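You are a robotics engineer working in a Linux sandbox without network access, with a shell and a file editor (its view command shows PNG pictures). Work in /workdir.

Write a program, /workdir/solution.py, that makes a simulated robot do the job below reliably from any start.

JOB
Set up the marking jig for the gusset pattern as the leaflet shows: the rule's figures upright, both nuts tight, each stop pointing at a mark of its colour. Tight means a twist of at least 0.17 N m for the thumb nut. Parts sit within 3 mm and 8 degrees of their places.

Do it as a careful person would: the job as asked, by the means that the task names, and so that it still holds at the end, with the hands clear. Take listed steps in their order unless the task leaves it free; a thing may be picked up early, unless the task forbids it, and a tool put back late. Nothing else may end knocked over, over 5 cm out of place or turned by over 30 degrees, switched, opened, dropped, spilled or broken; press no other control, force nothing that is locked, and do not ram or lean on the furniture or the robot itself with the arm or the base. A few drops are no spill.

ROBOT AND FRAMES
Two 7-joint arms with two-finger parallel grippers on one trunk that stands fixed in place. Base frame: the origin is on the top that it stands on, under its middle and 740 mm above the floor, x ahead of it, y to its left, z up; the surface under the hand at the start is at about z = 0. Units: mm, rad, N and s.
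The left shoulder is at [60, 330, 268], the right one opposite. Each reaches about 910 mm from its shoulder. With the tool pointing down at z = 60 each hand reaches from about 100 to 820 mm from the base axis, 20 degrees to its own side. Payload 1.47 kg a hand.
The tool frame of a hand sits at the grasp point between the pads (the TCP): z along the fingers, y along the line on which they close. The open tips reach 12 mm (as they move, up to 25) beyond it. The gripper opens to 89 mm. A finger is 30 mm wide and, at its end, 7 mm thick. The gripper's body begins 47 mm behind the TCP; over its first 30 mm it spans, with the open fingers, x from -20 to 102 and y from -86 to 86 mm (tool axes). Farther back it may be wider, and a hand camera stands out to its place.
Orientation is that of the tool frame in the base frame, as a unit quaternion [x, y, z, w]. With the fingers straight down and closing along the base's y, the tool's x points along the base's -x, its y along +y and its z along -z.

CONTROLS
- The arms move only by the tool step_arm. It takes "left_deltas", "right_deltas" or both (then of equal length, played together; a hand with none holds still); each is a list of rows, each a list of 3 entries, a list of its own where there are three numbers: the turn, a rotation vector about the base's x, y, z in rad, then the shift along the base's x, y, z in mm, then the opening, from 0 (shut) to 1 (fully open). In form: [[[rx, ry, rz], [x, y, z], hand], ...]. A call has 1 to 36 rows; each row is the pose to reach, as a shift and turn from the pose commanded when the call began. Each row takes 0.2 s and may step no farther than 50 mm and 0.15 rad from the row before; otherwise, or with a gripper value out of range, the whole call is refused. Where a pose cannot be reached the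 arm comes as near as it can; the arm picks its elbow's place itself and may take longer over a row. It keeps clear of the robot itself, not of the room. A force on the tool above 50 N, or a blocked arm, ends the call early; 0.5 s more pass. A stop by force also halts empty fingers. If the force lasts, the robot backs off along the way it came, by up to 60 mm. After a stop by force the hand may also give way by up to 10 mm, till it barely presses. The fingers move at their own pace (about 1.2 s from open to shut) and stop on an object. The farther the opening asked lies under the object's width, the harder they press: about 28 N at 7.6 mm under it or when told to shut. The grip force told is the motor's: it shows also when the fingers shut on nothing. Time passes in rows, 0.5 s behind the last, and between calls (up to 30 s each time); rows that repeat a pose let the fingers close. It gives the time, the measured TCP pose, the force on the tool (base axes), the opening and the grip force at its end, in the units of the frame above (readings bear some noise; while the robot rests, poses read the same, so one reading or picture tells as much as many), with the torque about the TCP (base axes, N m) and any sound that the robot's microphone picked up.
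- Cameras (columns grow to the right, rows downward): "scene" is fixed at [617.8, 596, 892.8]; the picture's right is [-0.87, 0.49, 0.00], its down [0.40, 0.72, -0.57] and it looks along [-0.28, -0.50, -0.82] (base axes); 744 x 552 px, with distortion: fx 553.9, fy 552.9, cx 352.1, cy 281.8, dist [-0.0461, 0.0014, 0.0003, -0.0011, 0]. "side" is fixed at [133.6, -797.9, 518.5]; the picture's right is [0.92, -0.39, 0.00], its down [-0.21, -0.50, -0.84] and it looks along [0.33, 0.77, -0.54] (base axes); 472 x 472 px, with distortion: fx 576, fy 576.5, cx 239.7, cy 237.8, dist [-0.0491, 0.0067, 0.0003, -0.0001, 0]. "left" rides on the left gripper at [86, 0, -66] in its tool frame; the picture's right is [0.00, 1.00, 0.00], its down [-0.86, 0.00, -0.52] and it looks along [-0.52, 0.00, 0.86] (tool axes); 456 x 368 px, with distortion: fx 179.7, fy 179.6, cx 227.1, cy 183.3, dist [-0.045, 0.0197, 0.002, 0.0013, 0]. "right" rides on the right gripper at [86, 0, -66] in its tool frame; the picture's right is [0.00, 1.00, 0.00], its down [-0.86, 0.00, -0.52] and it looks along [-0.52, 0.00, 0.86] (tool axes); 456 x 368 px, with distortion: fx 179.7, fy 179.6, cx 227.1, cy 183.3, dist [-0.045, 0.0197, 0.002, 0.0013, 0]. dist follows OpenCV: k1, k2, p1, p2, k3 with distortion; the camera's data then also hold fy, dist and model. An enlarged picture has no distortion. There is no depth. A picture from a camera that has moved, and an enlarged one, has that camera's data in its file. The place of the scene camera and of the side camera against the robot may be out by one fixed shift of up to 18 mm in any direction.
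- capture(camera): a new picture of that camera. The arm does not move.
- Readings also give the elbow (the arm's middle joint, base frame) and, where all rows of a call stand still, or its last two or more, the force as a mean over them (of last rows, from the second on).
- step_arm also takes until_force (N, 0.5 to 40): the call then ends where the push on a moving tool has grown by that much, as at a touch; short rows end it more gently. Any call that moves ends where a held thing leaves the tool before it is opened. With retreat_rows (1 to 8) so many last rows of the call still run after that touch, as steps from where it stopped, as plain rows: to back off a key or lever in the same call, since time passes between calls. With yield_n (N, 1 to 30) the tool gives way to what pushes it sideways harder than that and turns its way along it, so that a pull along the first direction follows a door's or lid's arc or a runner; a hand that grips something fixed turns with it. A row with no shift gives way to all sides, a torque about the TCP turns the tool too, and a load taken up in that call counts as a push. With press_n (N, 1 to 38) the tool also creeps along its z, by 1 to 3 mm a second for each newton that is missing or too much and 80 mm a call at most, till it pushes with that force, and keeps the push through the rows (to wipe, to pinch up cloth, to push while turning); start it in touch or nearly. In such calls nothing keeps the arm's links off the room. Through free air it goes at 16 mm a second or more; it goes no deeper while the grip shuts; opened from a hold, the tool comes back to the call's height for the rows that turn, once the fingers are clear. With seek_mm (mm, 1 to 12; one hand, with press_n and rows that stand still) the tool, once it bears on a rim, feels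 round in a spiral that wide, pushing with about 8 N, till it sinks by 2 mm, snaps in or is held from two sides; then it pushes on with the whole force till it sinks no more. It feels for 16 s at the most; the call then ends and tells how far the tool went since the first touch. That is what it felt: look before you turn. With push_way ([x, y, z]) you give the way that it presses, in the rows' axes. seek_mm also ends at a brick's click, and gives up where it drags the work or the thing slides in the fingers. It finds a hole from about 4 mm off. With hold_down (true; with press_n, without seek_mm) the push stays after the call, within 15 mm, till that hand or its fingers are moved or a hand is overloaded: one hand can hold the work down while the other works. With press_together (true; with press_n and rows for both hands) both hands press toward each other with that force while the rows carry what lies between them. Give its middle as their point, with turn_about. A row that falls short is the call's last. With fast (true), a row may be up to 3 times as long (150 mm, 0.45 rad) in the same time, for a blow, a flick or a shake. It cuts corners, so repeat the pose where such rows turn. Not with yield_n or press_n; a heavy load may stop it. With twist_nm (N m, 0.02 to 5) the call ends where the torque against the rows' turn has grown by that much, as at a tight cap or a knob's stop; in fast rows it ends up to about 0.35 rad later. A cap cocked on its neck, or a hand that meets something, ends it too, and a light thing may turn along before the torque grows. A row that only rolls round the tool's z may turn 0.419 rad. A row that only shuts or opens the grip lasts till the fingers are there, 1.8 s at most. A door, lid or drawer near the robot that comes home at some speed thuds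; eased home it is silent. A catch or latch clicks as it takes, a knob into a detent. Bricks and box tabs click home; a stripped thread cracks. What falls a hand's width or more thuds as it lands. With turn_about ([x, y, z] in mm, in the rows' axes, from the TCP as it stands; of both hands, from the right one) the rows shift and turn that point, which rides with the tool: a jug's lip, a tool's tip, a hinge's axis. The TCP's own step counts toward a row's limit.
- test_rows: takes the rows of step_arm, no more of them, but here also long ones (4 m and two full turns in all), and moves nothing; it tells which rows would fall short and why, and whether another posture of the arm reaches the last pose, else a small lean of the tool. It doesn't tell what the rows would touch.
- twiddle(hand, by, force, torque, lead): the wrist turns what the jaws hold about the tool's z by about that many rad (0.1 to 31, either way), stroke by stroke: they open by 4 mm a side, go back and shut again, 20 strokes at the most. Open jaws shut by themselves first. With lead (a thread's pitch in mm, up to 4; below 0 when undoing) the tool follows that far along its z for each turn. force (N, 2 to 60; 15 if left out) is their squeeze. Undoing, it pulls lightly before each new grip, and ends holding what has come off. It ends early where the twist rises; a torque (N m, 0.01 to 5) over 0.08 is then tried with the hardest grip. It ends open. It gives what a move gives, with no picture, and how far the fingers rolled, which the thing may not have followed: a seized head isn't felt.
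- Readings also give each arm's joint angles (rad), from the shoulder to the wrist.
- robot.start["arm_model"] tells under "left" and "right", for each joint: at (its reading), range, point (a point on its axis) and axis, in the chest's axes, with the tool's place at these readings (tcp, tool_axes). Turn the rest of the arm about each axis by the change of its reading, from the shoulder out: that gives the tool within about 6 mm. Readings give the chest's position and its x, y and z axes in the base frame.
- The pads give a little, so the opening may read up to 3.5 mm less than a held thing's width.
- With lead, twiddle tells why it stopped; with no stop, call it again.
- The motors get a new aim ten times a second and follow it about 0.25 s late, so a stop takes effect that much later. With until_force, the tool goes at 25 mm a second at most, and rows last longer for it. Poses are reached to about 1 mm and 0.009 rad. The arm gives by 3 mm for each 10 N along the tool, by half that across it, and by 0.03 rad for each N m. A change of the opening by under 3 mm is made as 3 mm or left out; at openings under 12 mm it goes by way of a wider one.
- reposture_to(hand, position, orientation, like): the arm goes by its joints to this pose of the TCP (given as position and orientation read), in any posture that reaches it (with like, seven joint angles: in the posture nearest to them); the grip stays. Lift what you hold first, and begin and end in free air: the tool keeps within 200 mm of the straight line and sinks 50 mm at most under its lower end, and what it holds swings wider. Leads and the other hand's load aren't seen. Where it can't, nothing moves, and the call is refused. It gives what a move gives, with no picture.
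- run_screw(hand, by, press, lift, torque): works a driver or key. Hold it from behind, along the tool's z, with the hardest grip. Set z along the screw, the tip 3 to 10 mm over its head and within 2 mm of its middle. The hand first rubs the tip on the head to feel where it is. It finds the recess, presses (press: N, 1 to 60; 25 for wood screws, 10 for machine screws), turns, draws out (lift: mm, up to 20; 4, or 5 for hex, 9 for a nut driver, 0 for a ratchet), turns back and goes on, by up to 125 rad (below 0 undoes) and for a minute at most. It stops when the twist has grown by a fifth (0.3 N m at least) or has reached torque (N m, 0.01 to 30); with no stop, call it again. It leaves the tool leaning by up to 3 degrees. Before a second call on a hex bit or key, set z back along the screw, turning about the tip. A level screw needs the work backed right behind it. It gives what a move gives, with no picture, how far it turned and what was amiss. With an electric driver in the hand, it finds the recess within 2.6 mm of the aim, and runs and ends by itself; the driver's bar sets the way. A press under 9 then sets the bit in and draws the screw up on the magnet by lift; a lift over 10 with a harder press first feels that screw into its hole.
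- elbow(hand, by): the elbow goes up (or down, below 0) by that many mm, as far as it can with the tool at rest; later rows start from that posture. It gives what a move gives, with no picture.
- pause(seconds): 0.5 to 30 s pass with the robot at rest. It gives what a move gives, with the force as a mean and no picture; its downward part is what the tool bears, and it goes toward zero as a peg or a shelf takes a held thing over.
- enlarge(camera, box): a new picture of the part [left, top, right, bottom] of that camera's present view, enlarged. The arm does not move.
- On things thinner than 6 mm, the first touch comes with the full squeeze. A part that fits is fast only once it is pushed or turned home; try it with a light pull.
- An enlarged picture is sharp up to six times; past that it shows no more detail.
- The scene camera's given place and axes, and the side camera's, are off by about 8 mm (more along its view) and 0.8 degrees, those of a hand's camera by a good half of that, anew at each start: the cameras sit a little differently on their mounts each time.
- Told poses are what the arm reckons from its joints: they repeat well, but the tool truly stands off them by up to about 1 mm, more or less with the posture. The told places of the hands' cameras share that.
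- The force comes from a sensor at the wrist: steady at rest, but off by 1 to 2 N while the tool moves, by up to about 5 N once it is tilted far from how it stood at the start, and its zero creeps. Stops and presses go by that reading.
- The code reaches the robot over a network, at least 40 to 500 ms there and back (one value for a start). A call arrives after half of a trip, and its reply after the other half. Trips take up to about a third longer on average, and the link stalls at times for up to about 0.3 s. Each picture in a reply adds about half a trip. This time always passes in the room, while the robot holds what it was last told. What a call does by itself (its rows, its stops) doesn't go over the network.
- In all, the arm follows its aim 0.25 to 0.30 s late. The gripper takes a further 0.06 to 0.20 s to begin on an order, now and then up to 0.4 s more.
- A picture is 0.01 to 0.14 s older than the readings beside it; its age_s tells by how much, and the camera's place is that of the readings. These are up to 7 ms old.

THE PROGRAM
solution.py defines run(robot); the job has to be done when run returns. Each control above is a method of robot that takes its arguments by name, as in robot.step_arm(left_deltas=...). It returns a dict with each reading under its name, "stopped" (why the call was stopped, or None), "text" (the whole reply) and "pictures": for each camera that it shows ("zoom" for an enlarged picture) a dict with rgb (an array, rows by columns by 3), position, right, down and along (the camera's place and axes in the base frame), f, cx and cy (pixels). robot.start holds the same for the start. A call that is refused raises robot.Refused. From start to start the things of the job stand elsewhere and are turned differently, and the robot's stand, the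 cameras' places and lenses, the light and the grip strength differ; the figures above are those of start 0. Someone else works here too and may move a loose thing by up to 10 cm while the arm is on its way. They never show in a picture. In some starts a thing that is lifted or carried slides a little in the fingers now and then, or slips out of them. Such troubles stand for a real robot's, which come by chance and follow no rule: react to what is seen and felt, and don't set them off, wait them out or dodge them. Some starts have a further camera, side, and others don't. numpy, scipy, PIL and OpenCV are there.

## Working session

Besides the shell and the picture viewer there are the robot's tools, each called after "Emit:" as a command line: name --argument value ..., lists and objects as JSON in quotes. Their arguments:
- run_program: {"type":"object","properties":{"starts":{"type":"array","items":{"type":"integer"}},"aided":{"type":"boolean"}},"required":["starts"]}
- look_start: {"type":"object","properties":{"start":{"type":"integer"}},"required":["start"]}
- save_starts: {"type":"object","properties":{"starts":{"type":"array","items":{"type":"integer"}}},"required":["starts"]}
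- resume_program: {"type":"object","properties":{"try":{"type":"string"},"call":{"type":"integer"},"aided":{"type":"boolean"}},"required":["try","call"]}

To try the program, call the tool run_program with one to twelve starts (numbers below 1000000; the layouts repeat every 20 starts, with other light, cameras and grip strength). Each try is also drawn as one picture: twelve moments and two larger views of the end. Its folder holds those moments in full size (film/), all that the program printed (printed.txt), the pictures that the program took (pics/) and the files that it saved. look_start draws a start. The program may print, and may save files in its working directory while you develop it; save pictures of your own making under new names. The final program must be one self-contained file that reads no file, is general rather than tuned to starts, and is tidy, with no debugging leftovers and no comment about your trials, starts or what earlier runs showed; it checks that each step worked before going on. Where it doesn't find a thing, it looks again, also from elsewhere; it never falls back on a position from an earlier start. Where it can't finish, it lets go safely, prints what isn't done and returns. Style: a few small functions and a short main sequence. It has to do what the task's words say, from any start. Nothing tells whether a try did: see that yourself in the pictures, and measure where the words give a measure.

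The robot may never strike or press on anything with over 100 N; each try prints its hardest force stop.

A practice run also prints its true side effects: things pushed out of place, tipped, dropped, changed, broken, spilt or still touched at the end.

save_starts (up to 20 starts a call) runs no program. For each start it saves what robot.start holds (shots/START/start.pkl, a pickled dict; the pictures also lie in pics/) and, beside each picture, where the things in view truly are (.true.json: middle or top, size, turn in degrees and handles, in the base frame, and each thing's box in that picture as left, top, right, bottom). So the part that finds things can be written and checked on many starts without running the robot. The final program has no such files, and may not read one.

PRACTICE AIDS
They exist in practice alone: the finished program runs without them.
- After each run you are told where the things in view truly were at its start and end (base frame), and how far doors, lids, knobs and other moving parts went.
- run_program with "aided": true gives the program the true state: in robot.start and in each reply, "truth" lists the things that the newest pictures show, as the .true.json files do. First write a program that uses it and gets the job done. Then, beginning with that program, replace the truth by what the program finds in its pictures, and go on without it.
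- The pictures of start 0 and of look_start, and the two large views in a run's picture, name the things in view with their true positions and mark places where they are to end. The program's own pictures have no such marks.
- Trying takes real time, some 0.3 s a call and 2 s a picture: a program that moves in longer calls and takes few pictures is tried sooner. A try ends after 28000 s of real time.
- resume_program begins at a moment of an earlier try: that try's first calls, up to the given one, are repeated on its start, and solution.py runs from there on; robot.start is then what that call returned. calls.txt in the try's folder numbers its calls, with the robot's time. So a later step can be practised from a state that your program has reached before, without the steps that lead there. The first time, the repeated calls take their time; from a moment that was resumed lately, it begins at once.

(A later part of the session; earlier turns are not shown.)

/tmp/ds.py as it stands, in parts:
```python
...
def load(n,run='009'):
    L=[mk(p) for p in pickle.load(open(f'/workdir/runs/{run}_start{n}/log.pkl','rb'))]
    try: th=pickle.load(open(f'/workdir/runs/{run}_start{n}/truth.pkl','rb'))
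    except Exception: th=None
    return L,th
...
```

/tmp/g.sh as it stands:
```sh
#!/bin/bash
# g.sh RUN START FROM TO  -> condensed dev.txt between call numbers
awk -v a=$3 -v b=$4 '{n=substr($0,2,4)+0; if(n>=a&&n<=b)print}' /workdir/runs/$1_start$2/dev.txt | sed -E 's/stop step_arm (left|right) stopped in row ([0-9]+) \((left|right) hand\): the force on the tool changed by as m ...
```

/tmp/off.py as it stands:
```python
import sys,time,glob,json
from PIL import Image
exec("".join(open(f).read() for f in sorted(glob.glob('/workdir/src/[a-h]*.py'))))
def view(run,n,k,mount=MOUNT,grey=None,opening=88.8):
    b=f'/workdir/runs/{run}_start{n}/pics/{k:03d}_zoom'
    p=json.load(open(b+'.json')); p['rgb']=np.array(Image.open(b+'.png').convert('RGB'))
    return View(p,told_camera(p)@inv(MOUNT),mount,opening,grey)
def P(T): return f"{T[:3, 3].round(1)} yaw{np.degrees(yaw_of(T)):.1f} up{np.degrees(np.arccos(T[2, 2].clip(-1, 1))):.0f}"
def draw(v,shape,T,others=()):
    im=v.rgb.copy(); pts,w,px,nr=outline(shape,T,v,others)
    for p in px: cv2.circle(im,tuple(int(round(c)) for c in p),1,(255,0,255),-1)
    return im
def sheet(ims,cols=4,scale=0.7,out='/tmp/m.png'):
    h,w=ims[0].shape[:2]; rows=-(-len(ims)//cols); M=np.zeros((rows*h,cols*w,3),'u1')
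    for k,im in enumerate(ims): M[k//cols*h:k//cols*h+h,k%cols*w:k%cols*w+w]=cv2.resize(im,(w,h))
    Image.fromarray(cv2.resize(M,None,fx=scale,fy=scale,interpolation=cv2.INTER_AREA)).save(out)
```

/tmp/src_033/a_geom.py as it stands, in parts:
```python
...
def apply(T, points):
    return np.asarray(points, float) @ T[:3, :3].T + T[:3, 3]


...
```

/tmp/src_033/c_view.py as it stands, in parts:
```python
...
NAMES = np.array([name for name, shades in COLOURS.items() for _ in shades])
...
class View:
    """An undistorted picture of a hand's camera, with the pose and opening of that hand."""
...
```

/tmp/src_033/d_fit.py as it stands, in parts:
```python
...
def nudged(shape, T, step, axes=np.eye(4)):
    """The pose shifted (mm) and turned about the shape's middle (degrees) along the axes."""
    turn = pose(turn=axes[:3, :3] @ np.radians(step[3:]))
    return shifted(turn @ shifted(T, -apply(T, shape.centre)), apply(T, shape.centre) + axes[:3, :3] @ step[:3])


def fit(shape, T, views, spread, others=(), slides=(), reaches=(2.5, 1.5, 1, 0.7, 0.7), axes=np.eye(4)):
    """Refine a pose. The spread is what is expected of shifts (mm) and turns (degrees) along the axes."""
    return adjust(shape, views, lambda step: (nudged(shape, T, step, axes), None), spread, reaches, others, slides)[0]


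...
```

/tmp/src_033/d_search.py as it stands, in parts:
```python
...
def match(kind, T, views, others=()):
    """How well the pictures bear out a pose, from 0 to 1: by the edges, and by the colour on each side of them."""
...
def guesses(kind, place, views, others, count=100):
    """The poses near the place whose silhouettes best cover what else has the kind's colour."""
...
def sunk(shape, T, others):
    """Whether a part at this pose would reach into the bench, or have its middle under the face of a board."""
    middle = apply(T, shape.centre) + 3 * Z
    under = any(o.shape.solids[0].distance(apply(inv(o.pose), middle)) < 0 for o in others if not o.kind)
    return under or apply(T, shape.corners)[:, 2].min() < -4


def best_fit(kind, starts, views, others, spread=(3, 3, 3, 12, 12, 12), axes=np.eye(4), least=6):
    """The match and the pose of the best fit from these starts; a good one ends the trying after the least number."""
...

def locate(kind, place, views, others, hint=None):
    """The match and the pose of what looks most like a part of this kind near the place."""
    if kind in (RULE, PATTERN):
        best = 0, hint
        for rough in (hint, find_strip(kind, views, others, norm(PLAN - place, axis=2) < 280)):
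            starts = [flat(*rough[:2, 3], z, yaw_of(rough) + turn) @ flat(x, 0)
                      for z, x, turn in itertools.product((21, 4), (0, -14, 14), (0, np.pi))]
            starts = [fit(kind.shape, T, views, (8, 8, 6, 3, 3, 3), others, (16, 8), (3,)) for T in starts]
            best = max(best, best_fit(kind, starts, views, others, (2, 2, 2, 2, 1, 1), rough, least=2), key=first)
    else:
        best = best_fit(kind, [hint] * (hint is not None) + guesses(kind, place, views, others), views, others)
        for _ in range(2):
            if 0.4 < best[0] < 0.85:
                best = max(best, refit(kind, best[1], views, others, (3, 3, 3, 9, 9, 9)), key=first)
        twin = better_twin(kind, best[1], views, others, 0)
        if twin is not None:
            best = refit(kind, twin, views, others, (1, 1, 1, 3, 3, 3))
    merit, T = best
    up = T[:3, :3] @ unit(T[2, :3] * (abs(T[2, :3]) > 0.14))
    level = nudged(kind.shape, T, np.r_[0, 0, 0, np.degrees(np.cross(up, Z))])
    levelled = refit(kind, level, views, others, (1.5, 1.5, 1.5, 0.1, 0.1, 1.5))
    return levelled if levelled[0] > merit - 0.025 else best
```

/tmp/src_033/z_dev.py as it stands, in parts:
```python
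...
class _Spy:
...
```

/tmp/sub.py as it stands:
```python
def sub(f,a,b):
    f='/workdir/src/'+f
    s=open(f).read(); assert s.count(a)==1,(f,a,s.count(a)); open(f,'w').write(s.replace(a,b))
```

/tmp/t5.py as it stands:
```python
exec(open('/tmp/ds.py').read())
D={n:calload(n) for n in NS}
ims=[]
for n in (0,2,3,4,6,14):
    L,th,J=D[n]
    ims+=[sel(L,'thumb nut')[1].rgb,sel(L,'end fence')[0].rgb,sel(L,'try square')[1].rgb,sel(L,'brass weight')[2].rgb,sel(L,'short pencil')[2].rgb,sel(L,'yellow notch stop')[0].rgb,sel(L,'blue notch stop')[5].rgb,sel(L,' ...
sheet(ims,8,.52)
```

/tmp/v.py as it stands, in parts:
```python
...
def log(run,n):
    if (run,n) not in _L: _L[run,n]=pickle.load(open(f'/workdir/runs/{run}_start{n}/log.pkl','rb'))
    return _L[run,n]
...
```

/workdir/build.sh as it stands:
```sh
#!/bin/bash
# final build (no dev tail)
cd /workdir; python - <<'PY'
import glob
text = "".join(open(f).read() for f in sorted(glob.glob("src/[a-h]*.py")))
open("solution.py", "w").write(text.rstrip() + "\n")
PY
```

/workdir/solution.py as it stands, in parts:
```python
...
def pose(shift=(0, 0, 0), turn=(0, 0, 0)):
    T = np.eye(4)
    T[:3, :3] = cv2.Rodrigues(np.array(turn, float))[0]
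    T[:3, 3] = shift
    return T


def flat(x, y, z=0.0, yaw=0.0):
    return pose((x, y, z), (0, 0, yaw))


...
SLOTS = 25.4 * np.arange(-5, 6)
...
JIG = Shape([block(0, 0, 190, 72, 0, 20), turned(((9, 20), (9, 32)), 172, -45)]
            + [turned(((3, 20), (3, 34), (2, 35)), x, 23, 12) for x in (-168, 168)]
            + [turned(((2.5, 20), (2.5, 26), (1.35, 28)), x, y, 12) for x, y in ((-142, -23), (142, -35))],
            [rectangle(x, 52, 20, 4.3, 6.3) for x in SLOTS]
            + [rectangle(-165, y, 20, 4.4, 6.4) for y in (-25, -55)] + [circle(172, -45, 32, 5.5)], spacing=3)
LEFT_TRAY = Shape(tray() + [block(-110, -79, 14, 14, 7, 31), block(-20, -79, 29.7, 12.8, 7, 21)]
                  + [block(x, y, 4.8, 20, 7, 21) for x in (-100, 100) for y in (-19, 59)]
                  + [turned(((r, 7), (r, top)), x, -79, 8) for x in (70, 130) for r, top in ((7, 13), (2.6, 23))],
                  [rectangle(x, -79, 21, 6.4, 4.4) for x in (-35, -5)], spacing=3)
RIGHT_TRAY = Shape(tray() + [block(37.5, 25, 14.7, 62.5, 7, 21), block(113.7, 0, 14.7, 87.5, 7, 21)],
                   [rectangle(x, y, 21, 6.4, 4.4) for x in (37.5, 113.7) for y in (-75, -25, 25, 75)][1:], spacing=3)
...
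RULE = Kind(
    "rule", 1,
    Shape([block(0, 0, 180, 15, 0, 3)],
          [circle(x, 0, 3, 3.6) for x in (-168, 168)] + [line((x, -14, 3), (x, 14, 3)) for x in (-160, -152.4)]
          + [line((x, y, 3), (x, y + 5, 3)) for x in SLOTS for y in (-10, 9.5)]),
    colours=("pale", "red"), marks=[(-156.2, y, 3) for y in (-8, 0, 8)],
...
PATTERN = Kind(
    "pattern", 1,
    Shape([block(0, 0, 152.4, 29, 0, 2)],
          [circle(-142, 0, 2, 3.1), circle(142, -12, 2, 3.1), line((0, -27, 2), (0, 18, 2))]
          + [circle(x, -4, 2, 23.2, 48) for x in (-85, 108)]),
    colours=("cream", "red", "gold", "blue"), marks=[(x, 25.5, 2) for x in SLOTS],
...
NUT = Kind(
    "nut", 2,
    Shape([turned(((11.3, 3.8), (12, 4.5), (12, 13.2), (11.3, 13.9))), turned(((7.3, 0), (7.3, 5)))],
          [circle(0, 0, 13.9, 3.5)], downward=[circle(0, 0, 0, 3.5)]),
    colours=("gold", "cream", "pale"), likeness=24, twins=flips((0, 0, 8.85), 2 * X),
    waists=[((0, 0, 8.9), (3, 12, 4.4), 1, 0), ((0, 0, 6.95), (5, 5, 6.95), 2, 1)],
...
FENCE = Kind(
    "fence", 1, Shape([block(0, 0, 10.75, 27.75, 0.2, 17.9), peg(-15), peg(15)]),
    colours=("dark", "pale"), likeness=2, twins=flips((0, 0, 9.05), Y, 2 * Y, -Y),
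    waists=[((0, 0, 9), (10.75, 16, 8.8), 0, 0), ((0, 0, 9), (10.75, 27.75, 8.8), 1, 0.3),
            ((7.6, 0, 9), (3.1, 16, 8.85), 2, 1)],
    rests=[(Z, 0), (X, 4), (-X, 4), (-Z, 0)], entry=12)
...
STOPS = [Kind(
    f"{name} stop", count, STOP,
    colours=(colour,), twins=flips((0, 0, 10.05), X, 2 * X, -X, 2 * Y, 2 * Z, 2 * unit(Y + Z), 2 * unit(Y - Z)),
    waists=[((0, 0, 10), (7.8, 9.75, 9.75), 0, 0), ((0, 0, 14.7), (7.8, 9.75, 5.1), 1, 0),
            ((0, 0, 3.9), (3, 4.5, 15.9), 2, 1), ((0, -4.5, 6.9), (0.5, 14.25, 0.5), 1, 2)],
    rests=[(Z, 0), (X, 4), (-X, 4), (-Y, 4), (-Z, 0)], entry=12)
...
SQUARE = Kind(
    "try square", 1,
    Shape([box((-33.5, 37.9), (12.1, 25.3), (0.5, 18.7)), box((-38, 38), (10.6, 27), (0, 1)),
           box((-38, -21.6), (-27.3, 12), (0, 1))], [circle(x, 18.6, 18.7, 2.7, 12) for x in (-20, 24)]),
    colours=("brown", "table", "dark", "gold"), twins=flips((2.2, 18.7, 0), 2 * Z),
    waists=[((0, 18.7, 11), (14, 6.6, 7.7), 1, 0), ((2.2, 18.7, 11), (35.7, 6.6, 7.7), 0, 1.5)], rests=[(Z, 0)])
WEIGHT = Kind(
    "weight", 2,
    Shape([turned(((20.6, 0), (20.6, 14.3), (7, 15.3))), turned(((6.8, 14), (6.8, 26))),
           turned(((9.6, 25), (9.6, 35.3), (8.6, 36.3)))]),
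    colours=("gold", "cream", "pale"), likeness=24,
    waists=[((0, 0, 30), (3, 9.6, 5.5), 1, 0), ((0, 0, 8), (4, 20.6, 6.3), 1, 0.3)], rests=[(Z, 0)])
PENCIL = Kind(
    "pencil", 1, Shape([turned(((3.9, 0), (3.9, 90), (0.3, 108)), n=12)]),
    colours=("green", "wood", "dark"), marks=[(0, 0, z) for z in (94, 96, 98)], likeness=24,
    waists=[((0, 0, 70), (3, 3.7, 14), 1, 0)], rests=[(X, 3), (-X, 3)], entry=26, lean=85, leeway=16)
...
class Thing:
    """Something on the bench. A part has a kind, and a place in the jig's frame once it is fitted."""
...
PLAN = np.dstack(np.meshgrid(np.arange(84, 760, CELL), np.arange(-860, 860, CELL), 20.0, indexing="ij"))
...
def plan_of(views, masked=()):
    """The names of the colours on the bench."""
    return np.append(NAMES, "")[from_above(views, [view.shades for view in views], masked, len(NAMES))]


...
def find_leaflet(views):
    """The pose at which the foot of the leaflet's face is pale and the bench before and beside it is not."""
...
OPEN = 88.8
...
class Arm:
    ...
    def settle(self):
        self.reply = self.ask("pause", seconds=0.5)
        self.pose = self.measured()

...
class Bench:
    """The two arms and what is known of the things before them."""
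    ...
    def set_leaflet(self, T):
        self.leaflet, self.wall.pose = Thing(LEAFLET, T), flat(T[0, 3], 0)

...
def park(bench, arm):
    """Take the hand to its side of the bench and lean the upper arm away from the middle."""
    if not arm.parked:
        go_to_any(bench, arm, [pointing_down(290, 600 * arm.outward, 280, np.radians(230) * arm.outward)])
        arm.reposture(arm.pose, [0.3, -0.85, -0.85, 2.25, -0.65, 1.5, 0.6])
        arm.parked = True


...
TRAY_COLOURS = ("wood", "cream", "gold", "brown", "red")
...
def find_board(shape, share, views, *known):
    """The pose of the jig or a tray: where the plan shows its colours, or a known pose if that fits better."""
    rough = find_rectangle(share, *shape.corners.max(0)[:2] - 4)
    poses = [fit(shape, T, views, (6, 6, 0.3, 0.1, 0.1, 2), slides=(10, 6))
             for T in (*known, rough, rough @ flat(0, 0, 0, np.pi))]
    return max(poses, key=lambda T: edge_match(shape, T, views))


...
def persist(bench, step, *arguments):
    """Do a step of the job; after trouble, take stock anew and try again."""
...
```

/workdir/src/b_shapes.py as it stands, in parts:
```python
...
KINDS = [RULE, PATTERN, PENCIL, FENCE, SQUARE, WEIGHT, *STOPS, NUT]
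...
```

```bash
cd /workdir; cat > /tmp/t3.py <<'EOF'
exec(open('/tmp/off.py').read())
import pickle
C=pickle.load(open('/tmp/cal033.pkl','rb')); n=129
ks=sorted(int(f.split('/')[-1].split('_')[0]) for f in glob.glob(f'/workdir/runs/033_start{n}/pics/*_zoom.png'))
tiles=[[view('033',n,k,C[n,s][1],C[n,s][2]) for k in kk] for s,kk in (('left',ks[:4]),('right',ks[4:8]))]
views=sum(tiles,[]); J,_,_,top=C[n,'left']
leaf=find_leaflet(views); wooden=np.isin(plan_of(views),TRAY_COLOURS)*top; leftward=PLAN[...,1]>J[1,3]
trays=[find_board(sh,wooden*side,t) for sh,side,t in zip((LEFT_TRAY,RIGHT_TRAY),(leftward,~leftward),tiles)]
print(P(leaf),[P(t) for t in trays])
pickle.dump(dict(J=J,top=top,leaf=leaf,trays=trays,cam={s:C[n,s][1:3] for s in ('left','right')}),open('/workdir/state129.pkl','wb'))
EOF
export OMP_NUM_THREADS=1 OPENBLAS_NUM_THREADS=1; python /tmp/t3.py
cat > /tmp/x.py <<'EOF'
def rebuilt(robot,n,call):
    S=pickle.load(open(f'/workdir/state{n}.pkl','rb'))
    spy=_Spy(robot); spy.start=pickle.load(open(f'/workdir/shots/{n}/start.pkl','rb')); _S['n']=call
    b=Bench(spy); b.top=S['top']; b.jig=Thing(JIG,S['J']); b.set_leaflet(S['leaf'])
    b.trays=[Thing(LEFT_TRAY,S['trays'][0]),Thing(RIGHT_TRAY,S['trays'][1])]
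    places=[(RULE,flat(0,23,20)),(NUT,flat(-168,23,23)),(NUT,flat(168,23,23)),(FENCE,flat(-165,-40,20)),(PATTERN,flat(0,-23,20)),(SQUARE,flat(38,-20.2,22)),(WEIGHT,flat(-85,-27,22)),(WEIGHT,flat(108,-27,22))]
    places+=[(k,flat(SLOTS[s-1],52,20)) for k,ss in zip(STOPS,((1,4,7),(2,9),(6,11))) for s in ss]
    b.parts=[Thing(k.shape,S['J']@p,k,p) for k,p in places]
    for arm in b.arms:
        arm.mount,arm.grey=S['cam'][arm.side]
        arm.settle(); arm.asked=min(arm.opening,OPEN); arm.parked=abs(arm.pose[1,3])>590 and arm.pose[2,3]>270
    return b
def experiment(robot):
    b=rebuilt(robot,129,710)
    persist(b, put_in_place, PENCIL, flat(172, -45, 6))
    persist(b, recheck)
    for arm in b.arms: park(b,arm)
EOF
cat /tmp/head.py /tmp/x.py > solution.py
```

```text
[563.  72.   0.] yaw-1.0 up0 ['[3.646e+02 3.889e+02 1.000e-01] yaw13.1 up0', '[ 3.551e+02 -2.958e+02  1.000e-01] yaw-1.8 up0']
```

Emit:
resume_program --try "033_start129" --call 710 --aided true

```text
start 129: the program ran to its end; ended at 1829 s after 179 calls; force stops 0; side effects: none; picture: runs/035_start129/film.png
truly, at the start (base frame, mm): marking jig middle [333.0, 16.0, 18.0], turned 33.0 degrees; gusset pattern middle [351.0, 446.0, 22.0], turned 13.0 degrees; inch rule middle [368.0, 370.0, 23.0], turned 13.0 degrees; end fence middle [255.0, 238.0, 15.0], turned 109.0 degrees; short pencil middle [275.0, 287.0, 61.0], turned -77.0 degrees; try square middle [244.0, -257.0, 17.0], turned -92.0 degrees; brass weight middle [333.0, -232.0, 25.0], turned -48.0 degrees; brass weight middle [374.0, -354.0, 25.0], turned -30.0 degrees; red notch stop middle [388.0, -271.0, 25.0], turned -92.0 degrees; yellow notch stop middle [546.0, -233.0, 16.0], turned 70.0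 degrees; red notch stop middle [470.0, -406.0, 27.0], turned -106.0 degrees; blue notch stop middle [409.0, -196.0, 27.0], turned 177.0 degrees; red notch stop middle [464.0, -274.0, 25.0], turned -92.0 degrees; yellow notch stop middle [307.0, -298.0, 23.0], turned -163.0 degrees; blue notch stop middle [463.0, -324.0, 25.0], turned -92.0 degrees; thumb nut middle [405.0, 310.0, 14.0], turned 84.0 degrees
truly, at the end (base frame, mm): marking jig middle [333.0, 16.0, 18.0], turned 33.0 degrees; gusset pattern middle [346.0, -3.0, 21.0], turned 33.0 degrees; inch rule middle [320.0, 36.0, 22.0], turned 33.0 degrees; end fence middle [216.0, -107.0, 23.0], turned 33.0 degrees; short pencil middle [502.0, 72.0, 60.0], turned -148.0 degrees; try square middle [377.0, 20.0, 32.0], turned 33.0 degrees; brass weight middle [277.0, -53.0, 40.0], turned 18.0 degrees; brass weight middle [440.0, 52.0, 40.0], turned 20.0 degrees; red notch stop middle [328.0, 70.0, 24.0], turned 33.0 degrees; yellow notch stop middle [222.0, 1.0, 24.0], turned 33.0 degrees; red notch stop middle [265.0, 29.0, 24.0], turned 33.0 degrees; blue notch stop middle [414.0, 125.0, 24.0], turned 33.0 degrees; red notch stop middle [201.0, -13.0, 24.0], turned 33.0 degrees; yellow notch stop middle [372.0, 98.0, 24.0], turned 33.0 degrees; blue notch stop middle [307.0, 56.0, 24.0], turned 33.0 degrees; thumb nut middle [462.0, 127.0, 30.0], turned -40.0 degrees
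```

```bash
cd /workdir; ./build.sh; python -c "import solution"; wc -l solution.py; /tmp/g.sh 035 129 0 3000 | grep -v "jig d" | head -70
```

```text
2024 solution.py
[724 1565] elbow left q[-0.3 -0.5 -0.5 2.3 -0.2 1.3 0.2] [-33.9 322.7 550. ]
[745 1592] locate pencil at [409. 270. 20.] m0.56 [384.4 274.3 7.5] yaw-166.3 up31.7 6.8s 
[745 1592] locate pencil at [449. 262. 20.] m0.54 [4.515e+02 2.592e+02 -3.000e-01] yaw-4.2 up64.8 3.3s 
[757 1619] elbow right q[-0.3 -0.5 -0.5 2.3 -0.2 1.3 0.2] [-35.1 -324.1 550. ]
[769 1635] elbow left q[-0.3 -0.5 -0.5 2.3 -0.2 1.3 0.2] [-35. 323. 550.2]
[784 1654] locate pencil at [414. 268. 20.] m0.51 [453.6 298.9 95.1] yaw-165.6 up134.6 3.9s 
[784 1654] locate pencil at [456. 260. 20.] m0.51 [386. 286.2 36.5] yaw-164.8 up44.1 3.6s 
[796 1682] elbow right q[-0.3 -0.5 -0.5 2.3 -0.2 1.3 0.2] [-36. -325. 550.]
[808 1701] elbow left q[-0.3 -0.5 -0.5 2.3 -0.2 1.3 0.2] [-36.1 324.9 549.8]
[823 1720] locate pencil at [436. 264. 20.] m0.51 [360.1 286.4 27.2] yaw170.6 up61.2 6.1s 
[823 1720] locate pencil at [395. 272. 20.] m0.81 [376.3 274.8 5.6] yaw106.1 up90.0 6.2s | err [-4.6 -0.2 1.6] tyaw 79.0 tt 90
[823 1720] searched; missing [] leaflet [563. 72. 0.] yaw-1.0 up0.0 trays ['[3.646e+02 3.889e+02 1.000e-01] yaw13.1 up0.0', '[3.551e+02 -2.958e+02 1.000e-01] yaw-1.8 up0.0']
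[825 1720] LEG pencil left from [376.3 274.8 5.6] yaw106.1 up90.0 w7.4/18 gc1.8 lean20>70 str 0.0 0.4 tight 1.1 0.0 SEAT [501.9 71.9 6. ] yaw-102.2 up0.0 5.0s
[828 1746] see pencil m0.84 d[-0.3 0.4 -0.1] a0.1 [376. 275.2 5.5] yaw28.5 up90.0 | err [-4.9 0. 1.5] tyaw 79.0 tt 90
[830 1750] see pencil m0.83 d[-0.3 0. -0.7] a0.0 [375.7 275.2 4.8] yaw-78.6 up90.0 | err [-5.2 0.1 0.8] tyaw 79.0 tt 90
[832 1756] grip -0.6 -> 7.6 27.8N F[-0.5 1.1 1.6] at [447.2 261.5 29.8] q[0.2 0.3 -0. 2.2 0. 0.9 -0. ]
[836 1765] see pencil m0.76 d[0.6 1.9 -0.6] a0.5 [502.8 73.9 56.3] yaw-102.5 up0.2 | err [-0.1 0.2 -5.7] tyaw -147.0 tt 1
[839 1768] see pencil m0.78 d[-0.1 -0.7 -1.1] a0.9 [500.2 68.5 36.6] yaw-102.4 up1.1 | err [0.5 0.5 -7.4] tyaw -147.0 tt 1
[842 1770] see pencil m0.75 d[-0.2 -0.2 0.1] a0.5 [501.2 69.5 37.7] yaw-101.9 up0.1 | err [0.2 1.6 -7.3] tyaw -147.0 tt 2
[845 1778] grip 18.4 -> 18.6 0.0N F[-0.2 -1.2 0.7] at [494.9 41.9 77.5] q[1.1 1.1 -0.2 1.2 -0.7 1.8 2.4]
[848 1782] see pencil m0.83 d[0.2 -0.3 -0.1] a0.2 [501. 69.4 5.3] yaw-102.3 up0.2 | err [-0.8 -2.8 -0.7] tyaw -148.0 tt 0
[848 1782] PLACED pencil off 0.8
[867 1801] see fence m0.94 d[0.4 0.1 -0. ] a1.2 [215.9 -107.8 20.5] yaw32.5 up1.2 | err [-0.2 -0.8 0.4] tyaw 33.0 tt 0
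[867 1801] see weight m0.89 d[0.9 -0.8 0.2] a0.5 [276.6 -54.5 22.7] yaw32.6 up0.5 | err [-0.4 -1.6 0.8] tyaw 18.0 tt 0
[867 1801] see red stop m0.86 d[0.2 0.2 0.6] a0.3 [197.9 -9.7 21.1] yaw32.7 up0.3 | err [-0.6 -0.5 1. ] tyaw 33.0 tt 0
[867 1801] see red stop m0.84 d[0.2 0.3 0.5] a0.6 [262. 31.6 21. ] yaw32.9 up0.5 | err [-0.6 -1.2 1. ] tyaw 33.0 tt 0
[867 1801] see yellow stop m0.89 d[0.5 -0.2 0.5] a0.2 [219.6 3.6 21. ] yaw32.9 up0.0 | err [0. -1.2 0.9] tyaw 33.0 tt 0
[867 1801] see blue stop m0.90 d[-0.3 0.2 0.1] a0.7 [304.2 58.9 20.6] yaw32.2 up0.5 | err [-0.4 -0.9 0.6] tyaw 33.0 tt 0
[885 1818] see try square m0.82 d[1. 0.3 0.6] a0.7 [376.3 19. 23.4] yaw32.9 up0.7 | err [-0.7 -1. 0.8] tyaw 33.0 tt 0
[885 1818] see weight m0.88 d[1.3 -0.1 -0.1] a0.9 [439.1 50.8 22.7] yaw32.8 up0.9 | err [-1.1 -1.4 0.8] tyaw 20.0 tt 0
[885 1818] see red stop m0.91 d[-0.1 0.1 0.2] a0.3 [325.6 72.8 21.1] yaw32.8 up0.3 | err [0. -1. 1.] tyaw 33.0 tt 0
[885 1818] see yellow stop m0.88 d[0.4 -0.1 0.1] a0.2 [368.9 100. 21. ] yaw32.6 up0.2 | err [-0.7 -1.8 0.9] tyaw 33.0 tt 0
[885 1818] see blue stop m0.85 d[0.4 -0. 0.1] a0.4 [411.5 127.5 20.9] yaw32.8 up0.4 | err [-0. -1.3 0.9] tyaw 33.0 tt 0
[885 1818] see pencil m0.79 d[0.5 0.3 -0.9] a0.4 [501.9 70.6 5.9] yaw32.9 up0.3 | err [-0.4 -1.3 -0.1] tyaw -148.0 tt 0
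[885 1818] disturbed []
```

View /workdir/runs/035_start129/film.png

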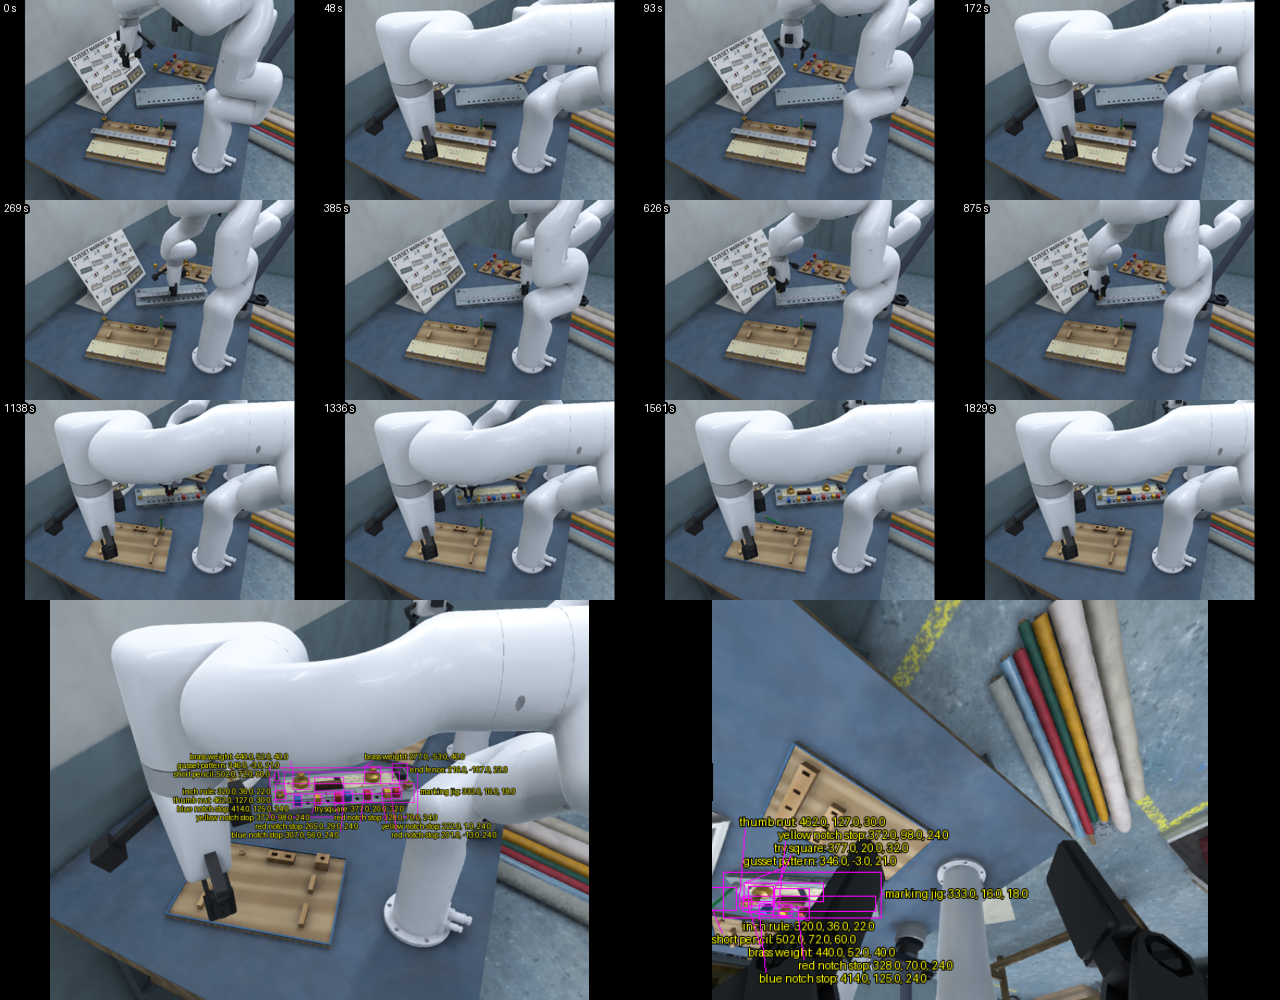

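```bash
cd /workdir; cat /tmp/v.py | head -40; cat > /tmp/t4.py <<'EOF'
exec(open('/tmp/off.py').read())
import pickle
L=pickle.load(open('/workdir/runs/035_start129/log.pkl','rb'))
pics=sorted(int(f.split('/')[-1].split('_')[0]) for f in glob.glob('/workdir/runs/035_start129/pics/*_zoom.png'))
print(len(pics),pics[:12],pics[-5:])
print([[m['id'] for m in e[4]] for e in L if e[0]=='locate'])
EOF
python /tmp/t4.py
```

```text
# v.py RUN:START:CALL ...  -> draws the last view of the refit/locate logged at that call (raw + overlay + colour classes)
exec(open('/tmp/r1.py').read().rsplit("if __name__",1)[0])
from PIL import Image
_L={}
def log(run,n):
    if (run,n) not in _L: _L[run,n]=pickle.load(open(f'/workdir/runs/{run}_start{n}/log.pkl','rb'))
    return _L[run,n]
import glob
@functools.cache
def files(run,n):
    d=f'/workdir/runs/{run}_start{n}'
    ids=[int(l.split()[0]) for l in open(d+'/calls.txt') if 'enlarge' in l]
    return dict(zip(ids,sorted(glob.glob(d+'/pics/*_zoom.png'),key=lambda f:int(os.path.basename(f).split('_')[0]))))
def view(run,n,m):
    rgb=np.array(Image.open(files(run,n).get(m["id"]) or files(run,n)[m["id"]-1]).convert('RGB'))
    v=View(dict(rgb=rgb,f=m['f'],cx=m['centre'][0],cy=m['centre'][1]),m['tool'],m['mount'],m['opening'],m['grey']); v.id=m['id']; return v
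def others(os_): return [Thing(KK[k].shape,T,KK[k]) if k in KK else Thing(globals()[k],T) for k,T in os_]
PAL=dict(table=(70,90,130),pale=(200,200,200),cream=(255,245,190),wood=(170,130,90),dark=(30,30,30),brown=(100,50,20),red=(255,0,0),gold=(255,200,0),blue=(0,0,255),green=(0,200,0))
def classes(v): return np.array([PAL[n] for n in NAMES],'u1')[v.shades]
def entry(run,n,c,k=0): return [e for e in log(run,n) if e[0] in('refit','locate') and e[1]==c][k]
if __name__=='__main__':
    ims=[]
    for a in sys.argv[1:]:
        run,n,c,*k=a.split(':'); e=entry(run,int(n),int(c),int(k[0]) if k else 0)
        for m in e[4][-(int(k[1]) if len(k)>1 else 1):]:
            v=view(run,int(n),m); ims+=[draw(v,[(KK[e[2]].shape,e[-1][1])],f'{n}:{c} {e[-1][0]:.2f}'),classes(v)]
    sheet(ims,4,0.8)
88 [770, 771, 772, 773, 783, 784, 785, 786, 789, 790, 791, 794] [939, 940, 941, 942, 943]
[[734, 739, 744], [735, 740, 745], [773, 778, 783], [774, 779, 784], [812, 817, 822], [813, 818, 823]]
```

```bash
cd /workdir; cat > /tmp/t4.py <<'EOF'
exec(open('/tmp/off.py').read())
import pickle,os
KK={k.name:k for k in KINDS}
d='/workdir/runs/035_start129'
L=pickle.load(open(d+'/log.pkl','rb'))
ids=[int(l.split()[0]) for l in open(d+'/calls.txt') if 'enlarge' in l and int(l.split()[0])>710]
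fs=sorted(glob.glob(d+'/pics/*_zoom.png'),key=lambda f:int(os.path.basename(f).split('_')[0]))
F=dict(zip(ids,fs))
def vw(m):
    rgb=np.array(Image.open(F[m['id']]).convert('RGB'))
    return View(dict(rgb=rgb,f=m['f'],cx=m['centre'][0],cy=m['centre'][1]),m['tool'],m['mount'],m['opening'],m['grey'])
def oth(os_): return [Thing(KK[k].shape,T,KK[k]) if k in KK else Thing(globals()[k],T) for k,T in os_]
CASES=[(e[3],[vw(m) for m in e[4]],oth(e[5])) for e in L if e[0]=='locate']
PAL=dict(table=(70,90,130),pale=(200,200,200),cream=(255,245,190),wood=(170,130,90),dark=(30,30,30),brown=(100,50,20),red=(255,0,0),gold=(255,200,0),blue=(0,0,255),green=(0,200,0))
def classes(v): return np.array([PAL[n] for n in NAMES],'u1')[v.shades]
def D(T): return f"{apply(T,PENCIL.shape.centre).round(1)} {T[:3,2].round(2)}"
EOF
cat /tmp/t4.py - > /tmp/t5.py <<'EOF'
ims=[]
for place,vs,others in CASES[:6:2]:
    G=guesses(PENCIL,place,vs,others)
    print(place.round(),len(G))
    for k,T in enumerate(G):
        if k<5 or T[0,2]>0.9: print('   ',k,D(T))
    ims+=[draw(v,PENCIL.shape,G[0],others) for v in vs]+[classes(vs[0])]
sheet(ims,4,0.7)
EOF
export OMP_NUM_THREADS=1 OPENBLAS_NUM_THREADS=1; python /tmp/t5.py
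```

```text
[409. 270.  20.] 91
    0 [417.7 267.7   4. ] [-0.97  0.26  0.  ]
    1 [417.7 267.7   4. ] [ 0.97 -0.26  0.  ]
    2 [414.  279.   48.9] [0.48 0.13 0.87]
    3 [417.7 271.5  26.4] [ 0.84 -0.22 -0.5 ]
    4 [406.5 286.4  71.3] [-0.48 -0.13 -0.87]
    39 [369.1 290.2  19. ] [0.93 0.25 0.26]
    41 [365.4 293.9  19. ] [ 0.93  0.25 -0.26]
[414. 268.  20.] 83
    0 [411.4 270.    7.7] [-0.97  0.26  0.  ]
    1 [411.4 270.    7.7] [ 0.97 -0.26  0.  ]
    2 [426.4 292.5  71.3] [-0.68 -0.18 -0.71]
    3 [430.1 292.5  71.3] [0.68 0.18 0.71]
    4 [430.1 292.5  71.3] [ 0.87 -0.    0.5 ]
    37 [456.3 311.2   7.7] [0.97 0.26 0.  ]
[436. 264.  20.] 85
    0 [411.3 269.7   4. ] [-0.97  0.26  0.  ]
    1 [411.3 269.7   4. ] [ 0.97 -0.26  0.  ]
    2 [400.1 295.9  71.3] [-0.43 -0.25 -0.87]
    3 [415.1 292.2  67.6] [0.68 0.18 0.71]
    4 [411.3 292.2  67.6] [-0.68 -0.18 -0.71]
    18 [392.6 295.9  11.5] [0.97 0.26 0.  ]
    22 [403.8 303.4  15.2] [ 0.97 -0.   -0.26]
```

View /tmp/m.png

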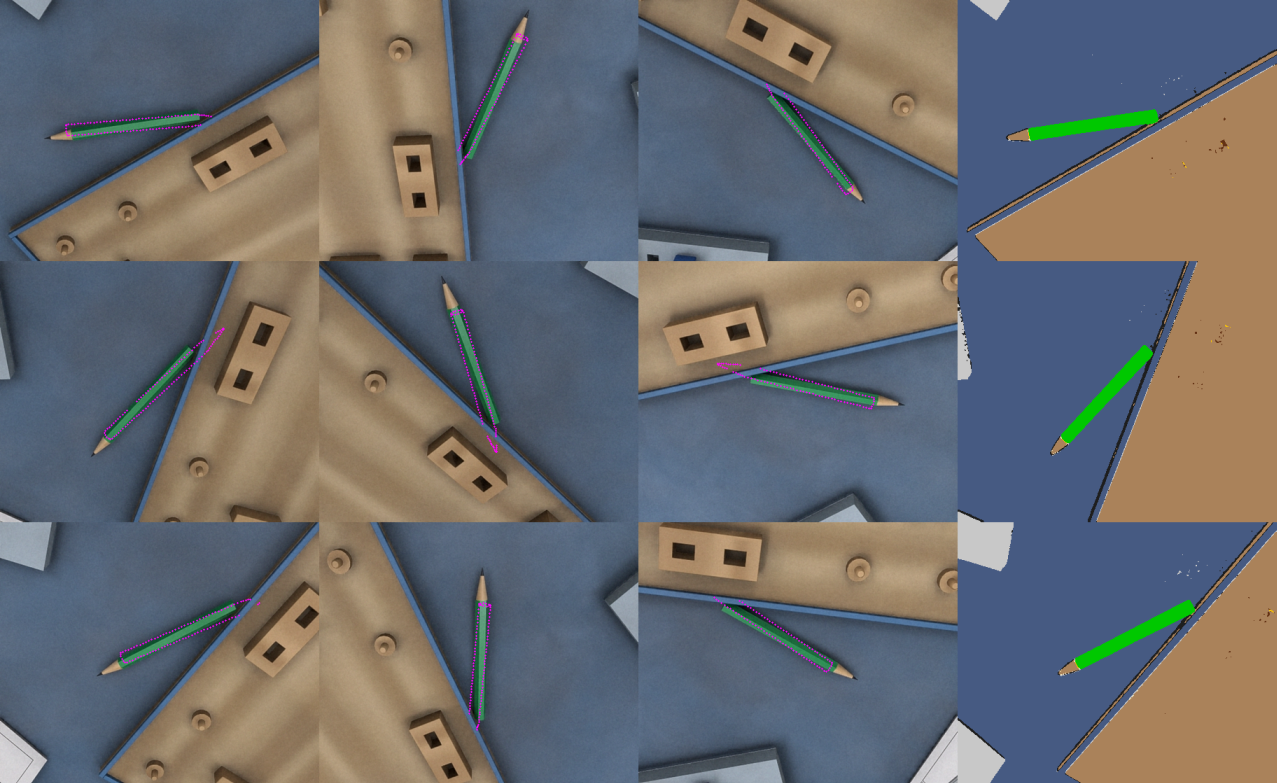

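```bash
cd /workdir; cat /tmp/t4.py - > /tmp/t5.py <<'EOF'
for place,vs,others in CASES:
    G=guesses(PENCIL,place,vs,others)
    print(place.round())
    for k,T in enumerate(G[:2]):
        for slides in ((),(3,),(6,3)):
            F_=fit(PENCIL.shape,T,vs,(3,3,3,12,12,12),others,slides,(2.5,1.5,1,1,0.7))
            print('   ',k,slides,D(F_),round(match(PENCIL,F_,vs,others),2),sunk(PENCIL.shape,F_,others))
    t=time.time()
    starts=[T@pose((0,0,s)) for T in G[:2] for s in range(-24,25,6)]
    m,T=best_fit(PENCIL,starts,vs,others,least=18); print('   slid',round(m,2),D(T),round(time.time()-t,1))
EOF
export OMP_NUM_THREADS=1 OPENBLAS_NUM_THREADS=1; python /tmp/t5.py
```

```text
[409. 270.  20.]
    0 () [417.2 268.3   3. ] [-0.97  0.25 -0.02] 0.5 False
    0 (3,) [415.3 269.6   2.1] [-0.97  0.24 -0.02] 0.53 False
    0 (6, 3) [415.3 269.6   2.3] [-0.97  0.24 -0.02] 0.53 False
    1 () [418.1 268.1   3.1] [ 0.97 -0.25  0.02] 0.53 False
    1 (3,) [416.7 268.5   2.6] [ 0.97 -0.25  0.01] 0.52 False
    1 (6, 3) [416.7 268.5   2.6] [ 0.97 -0.25  0.01] 0.52 False
   slid 0.54 [415.  269.6   2.5] [-0.97  0.24 -0.02] 0.7
[449. 262.  20.]
    0 () [413.9 267.5   5.2] [-0.97  0.25 -0.04] 0.49 False
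    0 (3,) [414.9 269.4   2.9] [-0.97  0.24 -0.02] 0.55 False
    0 (6, 3) [415.  269.4   2.7] [-0.97  0.24 -0.02] 0.56 False
    1 () [416.6 268.4   2.7] [ 0.97 -0.26  0.01] 0.52 False
    1 (3,) [417.  268.5   2.4] [ 0.97 -0.25  0.01] 0.53 False
    1 (6, 3) [417.  268.5   2.5] [ 0.97 -0.25  0.01] 0.52 False
   slid 0.64 [402.2 270.2   6.1] [-0.98  0.2   0.08] 0.7
[414. 268.  20.]
    0 () [411.6 269.7   5.8] [-0.97  0.25 -0.03] 0.48 False
    0 (3,) [414.6 268.8   3. ] [-0.97  0.23 -0.03] 0.59 False
    0 (6, 3) [414.6 268.9   2.9] [-0.97  0.23 -0.04] 0.59 False
    1 () [411.  269.9   6. ] [ 0.97 -0.26  0.02] 0.44 False
    1 (3,) [414.6 268.4   4.3] [ 0.97 -0.25  0.05] 0.56 False
    1 (6, 3) [414.6 268.3   4.1] [ 0.97 -0.25  0.06] 0.56 False
   slid 0.57 [418.5 267.8   3.2] [-0.97  0.23 -0.02] 0.7
[456. 260.  20.]
    0 () [413.6 268.4   6.5] [-0.97  0.23 -0.01] 0.59 False
    0 (3,) [414.6 268.6   3.2] [-0.97  0.23 -0.03] 0.6 False
    0 (6, 3) [414.6 268.6   3.2] [-0.97  0.23 -0.03] 0.6 False
    1 () [422.1 266.4   3.5] [ 0.97 -0.24  0.03] 0.58 False
    1 (3,) [422.7 266.7   3.7] [ 0.97 -0.24  0.05] 0.58 False
    1 (6, 3) [422.4 266.7   3.5] [ 0.97 -0.24  0.05] 0.58 False
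   slid 0.57 [419.7 267.5   3.2] [-0.97  0.23 -0.02] 0.7
[436. 264.  20.]
    0 () [411.6 269.9   2.9] [-0.97  0.24 -0.02] 0.54 False
    0 (3,) [412.7 269.8   2.3] [-0.97  0.24 -0.02] 0.54 False
    0 (6, 3) [415.  269.3   1.7] [-0.97  0.23 -0.05] 0.57 False
    1 () [411.9 269.6   2.9] [ 0.97 -0.26  0.03] 0.49 False
    1 (3,) [414.1 269.1   2.8] [ 0.97 -0.26  0.04] 0.52 False
    1 (6, 3) [415.  269.2   2.7] [ 0.96 -0.26  0.09] 0.54 True
   slid 0.56 [415.1 269.2   2.2] [-0.97  0.24 -0.03] 0.6
[395. 272.  20.]
    0 () [408.6 270.2   3. ] [-0.97  0.24 -0.01] 0.51 False
    0 (3,) [408.8 270.5   2.6] [-0.97  0.24 -0.01] 0.54 False
    0 (6, 3) [406.1 271.    2.1] [-0.97  0.24 -0.02] 0.54 False
    1 () [418.5 266.7   6.5] [ 0.97 -0.23 -0.03] 0.56 False
    1 (3,) [419.8 267.7   3.3] [ 0.97 -0.25  0.03] 0.55 False
    1 (6, 3) [420.3 267.9   2.8] [ 0.97 -0.26  0.05] 0.55 False
   slid 0.71 [441.9 262.    4.5] [ 0.98 -0.2  -0.03] 0.7
```

```bash
cd /workdir; cat > /tmp/e1.py <<'EOF'
import sys; sys.path.insert(0,'/tmp')
from sub import sub
sub('d_search.py', '''def locate(kind, place, views, others, hint=None):''', '''def around(shape, T):
    """Poses a little tilted from this one and slid along its z: a slim part fits only from a close start."""
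    steps = itertools.product([0], [0], range(-24, 25, 6), (0, -5, 5), (0, -5, 5), [0])
    return [nudged(shape, T, np.array(step), T) for step in steps]


def locate(kind, place, views, others, hint=None):''')
sub('d_search.py', '''        best = best_fit(kind, [hint] * (hint is not None) + guesses(kind, place, views, others), views, others)
''', '''        starts = guesses(kind, place, views, others)
        best = best_fit(kind, [hint] * (hint is not None) + starts, views, others)
        for T in starts[:2] if kind is PENCIL and best[0] > 0.4 else []:
            best = max(best, best_fit(kind, around(kind.shape, T), views, others, least=81), key=first)
''')
EOF
python /tmp/e1.py; cat /tmp/t4.py - > /tmp/t5.py <<'EOF'
for place,vs,others in CASES:
    t=time.time(); m,T=locate(PENCIL,place,vs,others); print(place.round(),round(m,2),D(T),round(time.time()-t,1))
EOF
export OMP_NUM_THREADS=1 OPENBLAS_NUM_THREADS=1; python /tmp/t5.py
cat > /tmp/t6.py <<'EOF'
exec(open('/tmp/v.py').read().split("if __name__=='__main__':\n    ims")[0])
for run,ns in (('032',(84,85,86,88,92,96,97,98,99,102,103,113)),('026',(55,))):
  for n in ns:
    for e in log(run,n):
        if e[0]=='locate' and e[2]=='pencil':
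            vs=[view(run,n,m) for m in e[4]]; t=time.time()
            m,T=locate(PENCIL,e[3],vs,others(e[5]),e[6])
            print(run,n,e[1],'old',round(e[-1][0],2),apply(e[-1][1],PENCIL.shape.centre).round(1),e[-1][1][:3,2].round(2),'new',round(m,2),apply(T,PENCIL.shape.centre).round(1),T[:3,2].round(2),round(time.time()-t,1),flush=True)
EOF
python /tmp/t6.py
```

```text
[409. 270.  20.] 0.85 [433.6 263.8   4.5] [ 0.98 -0.19  0.  ] 7.9
[449. 262.  20.] 0.85 [433.6 263.8   4.3] [ 0.98 -0.19  0.  ] 6.2
[414. 268.  20.] 0.81 [433.5 263.7   5.7] [ 0.98 -0.19 -0.  ] 6.8
[456. 260.  20.] 0.82 [433.6 263.6   5.7] [ 0.98 -0.19 -0.  ] 6.8
[436. 264.  20.] 0.84 [433.7 263.8   5. ] [ 0.98 -0.18  0.  ] 8.4
[395. 272.  20.] 0.87 [433.8 264.    5.3] [ 0.98 -0.19 -0.  ] 9.0
032 84 79 old 0.82 [235.2 287.1  59.8] [-0. -0.  1.] new 0.82 [235.2 287.1  59.8] [-0. -0.  1.] 8.7
032 85 84 old 0.81 [256.1 302.1  60.3] [-0.  0.  1.] new 0.81 [256.1 302.1  60.3] [-0.  0.  1.] 10.7
032 86 79 old 0.81 [280.7 264.9  58.7] [-0. -0.  1.] new 0.81 [280.7 264.9  58.7] [-0. -0.  1.] 11.8
032 88 83 old 0.79 [247.7 339.1  60. ] [0.   0.01 1.  ] new 0.78 [247.7 339.1  60.1] [0.   0.01 1.  ] 11.7
032 92 83 old 0.83 [270.9 243.5  59.3] [-0.  0.  1.] new 0.83 [270.9 243.5  59.3] [-0.  0.  1.] 7.3
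032 96 80 old 0.82 [265.6 418.   60.1] [-0. -0.  1.] new 0.82 [265.6 418.   60.1] [-0. -0.  1.] 9.5
032 97 84 old 0.81 [209.  365.7  60.4] [-0. -0.  1.] new 0.81 [209.  365.7  60.4] [-0. -0.  1.] 12.0
032 98 79 old 0.79 [279.  474.2  59.4] [-0.  0.  1.] new 0.79 [279.  474.2  59.3] [0. 0. 1.] 11.0
032 99 80 old 0.76 [246.8 381.3  59.4] [0. 0. 1.] new 0.77 [246.8 381.2  59.4] [0. 0. 1.] 11.3
032 102 81 old 0.83 [234.6 422.2  60.5] [-0.  0.  1.] new 0.83 [234.6 422.2  60.5] [-0.  0.  1.] 8.0
032 103 80 old 0.81 [226.2 461.6  60. ] [-0. -0.  1.] new 0.81 [226.2 461.6  60.1] [-0. -0.  1.] 11.2
032 113 83 old 0.83 [114.6 435.6  59.7] [-0. -0.  1.] new 0.83 [114.6 435.6  59.7] [-0. -0.  1.] 7.5
026 55 79 old 0.82 [197.8 385.1  60.6] [-0.  0.  1.] new 0.81 [197.8 385.1  60.7] [-0.  0.  1.] 11.1
026 55 388 old 0.55 [213.9 378.6  59.1] [-0.2  -0.22 -0.96] new 0.53 [216.2 376.2  78.9] [0.24 0.21 0.95] 5.5
026 55 514 old 0.53 [235.9 357.6  20.2] [ 0.97 -0.21  0.09] new 0.53 [235.8 357.6  19.9] [ 0.97 -0.21  0.09] 7.4
026 55 599 old 0.47 [223.9 408.1  30.5] [-1.    0.01 -0.  ] new 0.48 [240.4 408.7  33.1] [-0.92 -0.1  -0.38] 5.4
```

```bash
cd /workdir; grep -n "pencil" runs/026_start55/dev.txt | cut -c1-200 | tail -12; python /tmp/v.py 026:55:388:0:2 026:55:514:0:2 026:55:599:0:2
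```

```text
118:[ 333    943]    see pencil m0.85 d[ 0.7 -0.5  0.4] a0.2 [199.2 384.2   7. ] yaw-44.5 up0.2 | err [ 1.1 -0.6 -0. ] tyaw -104.0 ttilt 0
120:[ 339    960]    see pencil m0.80 d[ 1.  -0.2 -0.8] a1.5 [158.3  46.2  54. ] yaw140.4 up88.7 | err [ 1.  -0.9  2.3] tyaw 60.0 ttilt 90
121:[ 341    963]    see pencil m0.79 d[ 1.  -0.5  0.4] a0.5 [159.   46.    9.8] yaw155.8 up89.2 | err [ 1.7 -1.1  2.5] tyaw 59.0 ttilt 91
122:[ 343    965]    see pencil m0.77 d[ 0.1 -0.  -0. ] a0.1 [156.7  47.3   9.8] yaw-3.7 up90.2 | err [ 1.3 -1.9  2.6] tyaw 59.0 ttilt 92
129:[ 351    976]    see pencil m0.79 d[-0.9  0.3 -2.9] a1.3 [157.2  47.3  12.7] yaw156.4 up88.7 | err [ 1.1 -1.4  1.9] tyaw 61.0 ttilt 90
130:[ 353    977]    see pencil m0.80 d[ 1.  -0.6 -0.1] a0.8 [158.3  46.7  10.1] yaw147.2 up89.0 | err [ 2.  -1.4  3. ] tyaw 59.0 ttilt 91
131:[ 355    979]    see pencil m0.77 d[ 1.  -0.7  0.5] a0.3 [157.5  46.4  10.3] yaw-169.9 up89.8 | err [ 3.2 -2.7  3.5] tyaw 59.0 ttilt 92
138:[ 363    990]    see pencil m0.73 d[-0.2  0.1  0.8] a0.4 [157.3  47.   16.5] yaw-25.4 up90.6 | err [ 3.  -2.1  5. ] tyaw 60.0 ttilt 90
139:[ 363    990] TROUBLE in deliver the pencil has slid too far in the fingers
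144:[ 388   1042]    locate pencil at [197. 386.  79.] m0.55 [224.8 390.3 110.7] yaw-147.5 up162.8 3.7s | no truth near
164:[ 514   1242]    locate pencil at [197. 384.  61.] m0.53 [183.4 369.   15.6] yaw162.2 up85.1 7.1s | no truth near
186:[ 599   1382]    locate pencil at [197. 386.  61.] m0.47 [277.8 407.3  30.5] yaw177.1 up90.0 4.4s | no truth near
```

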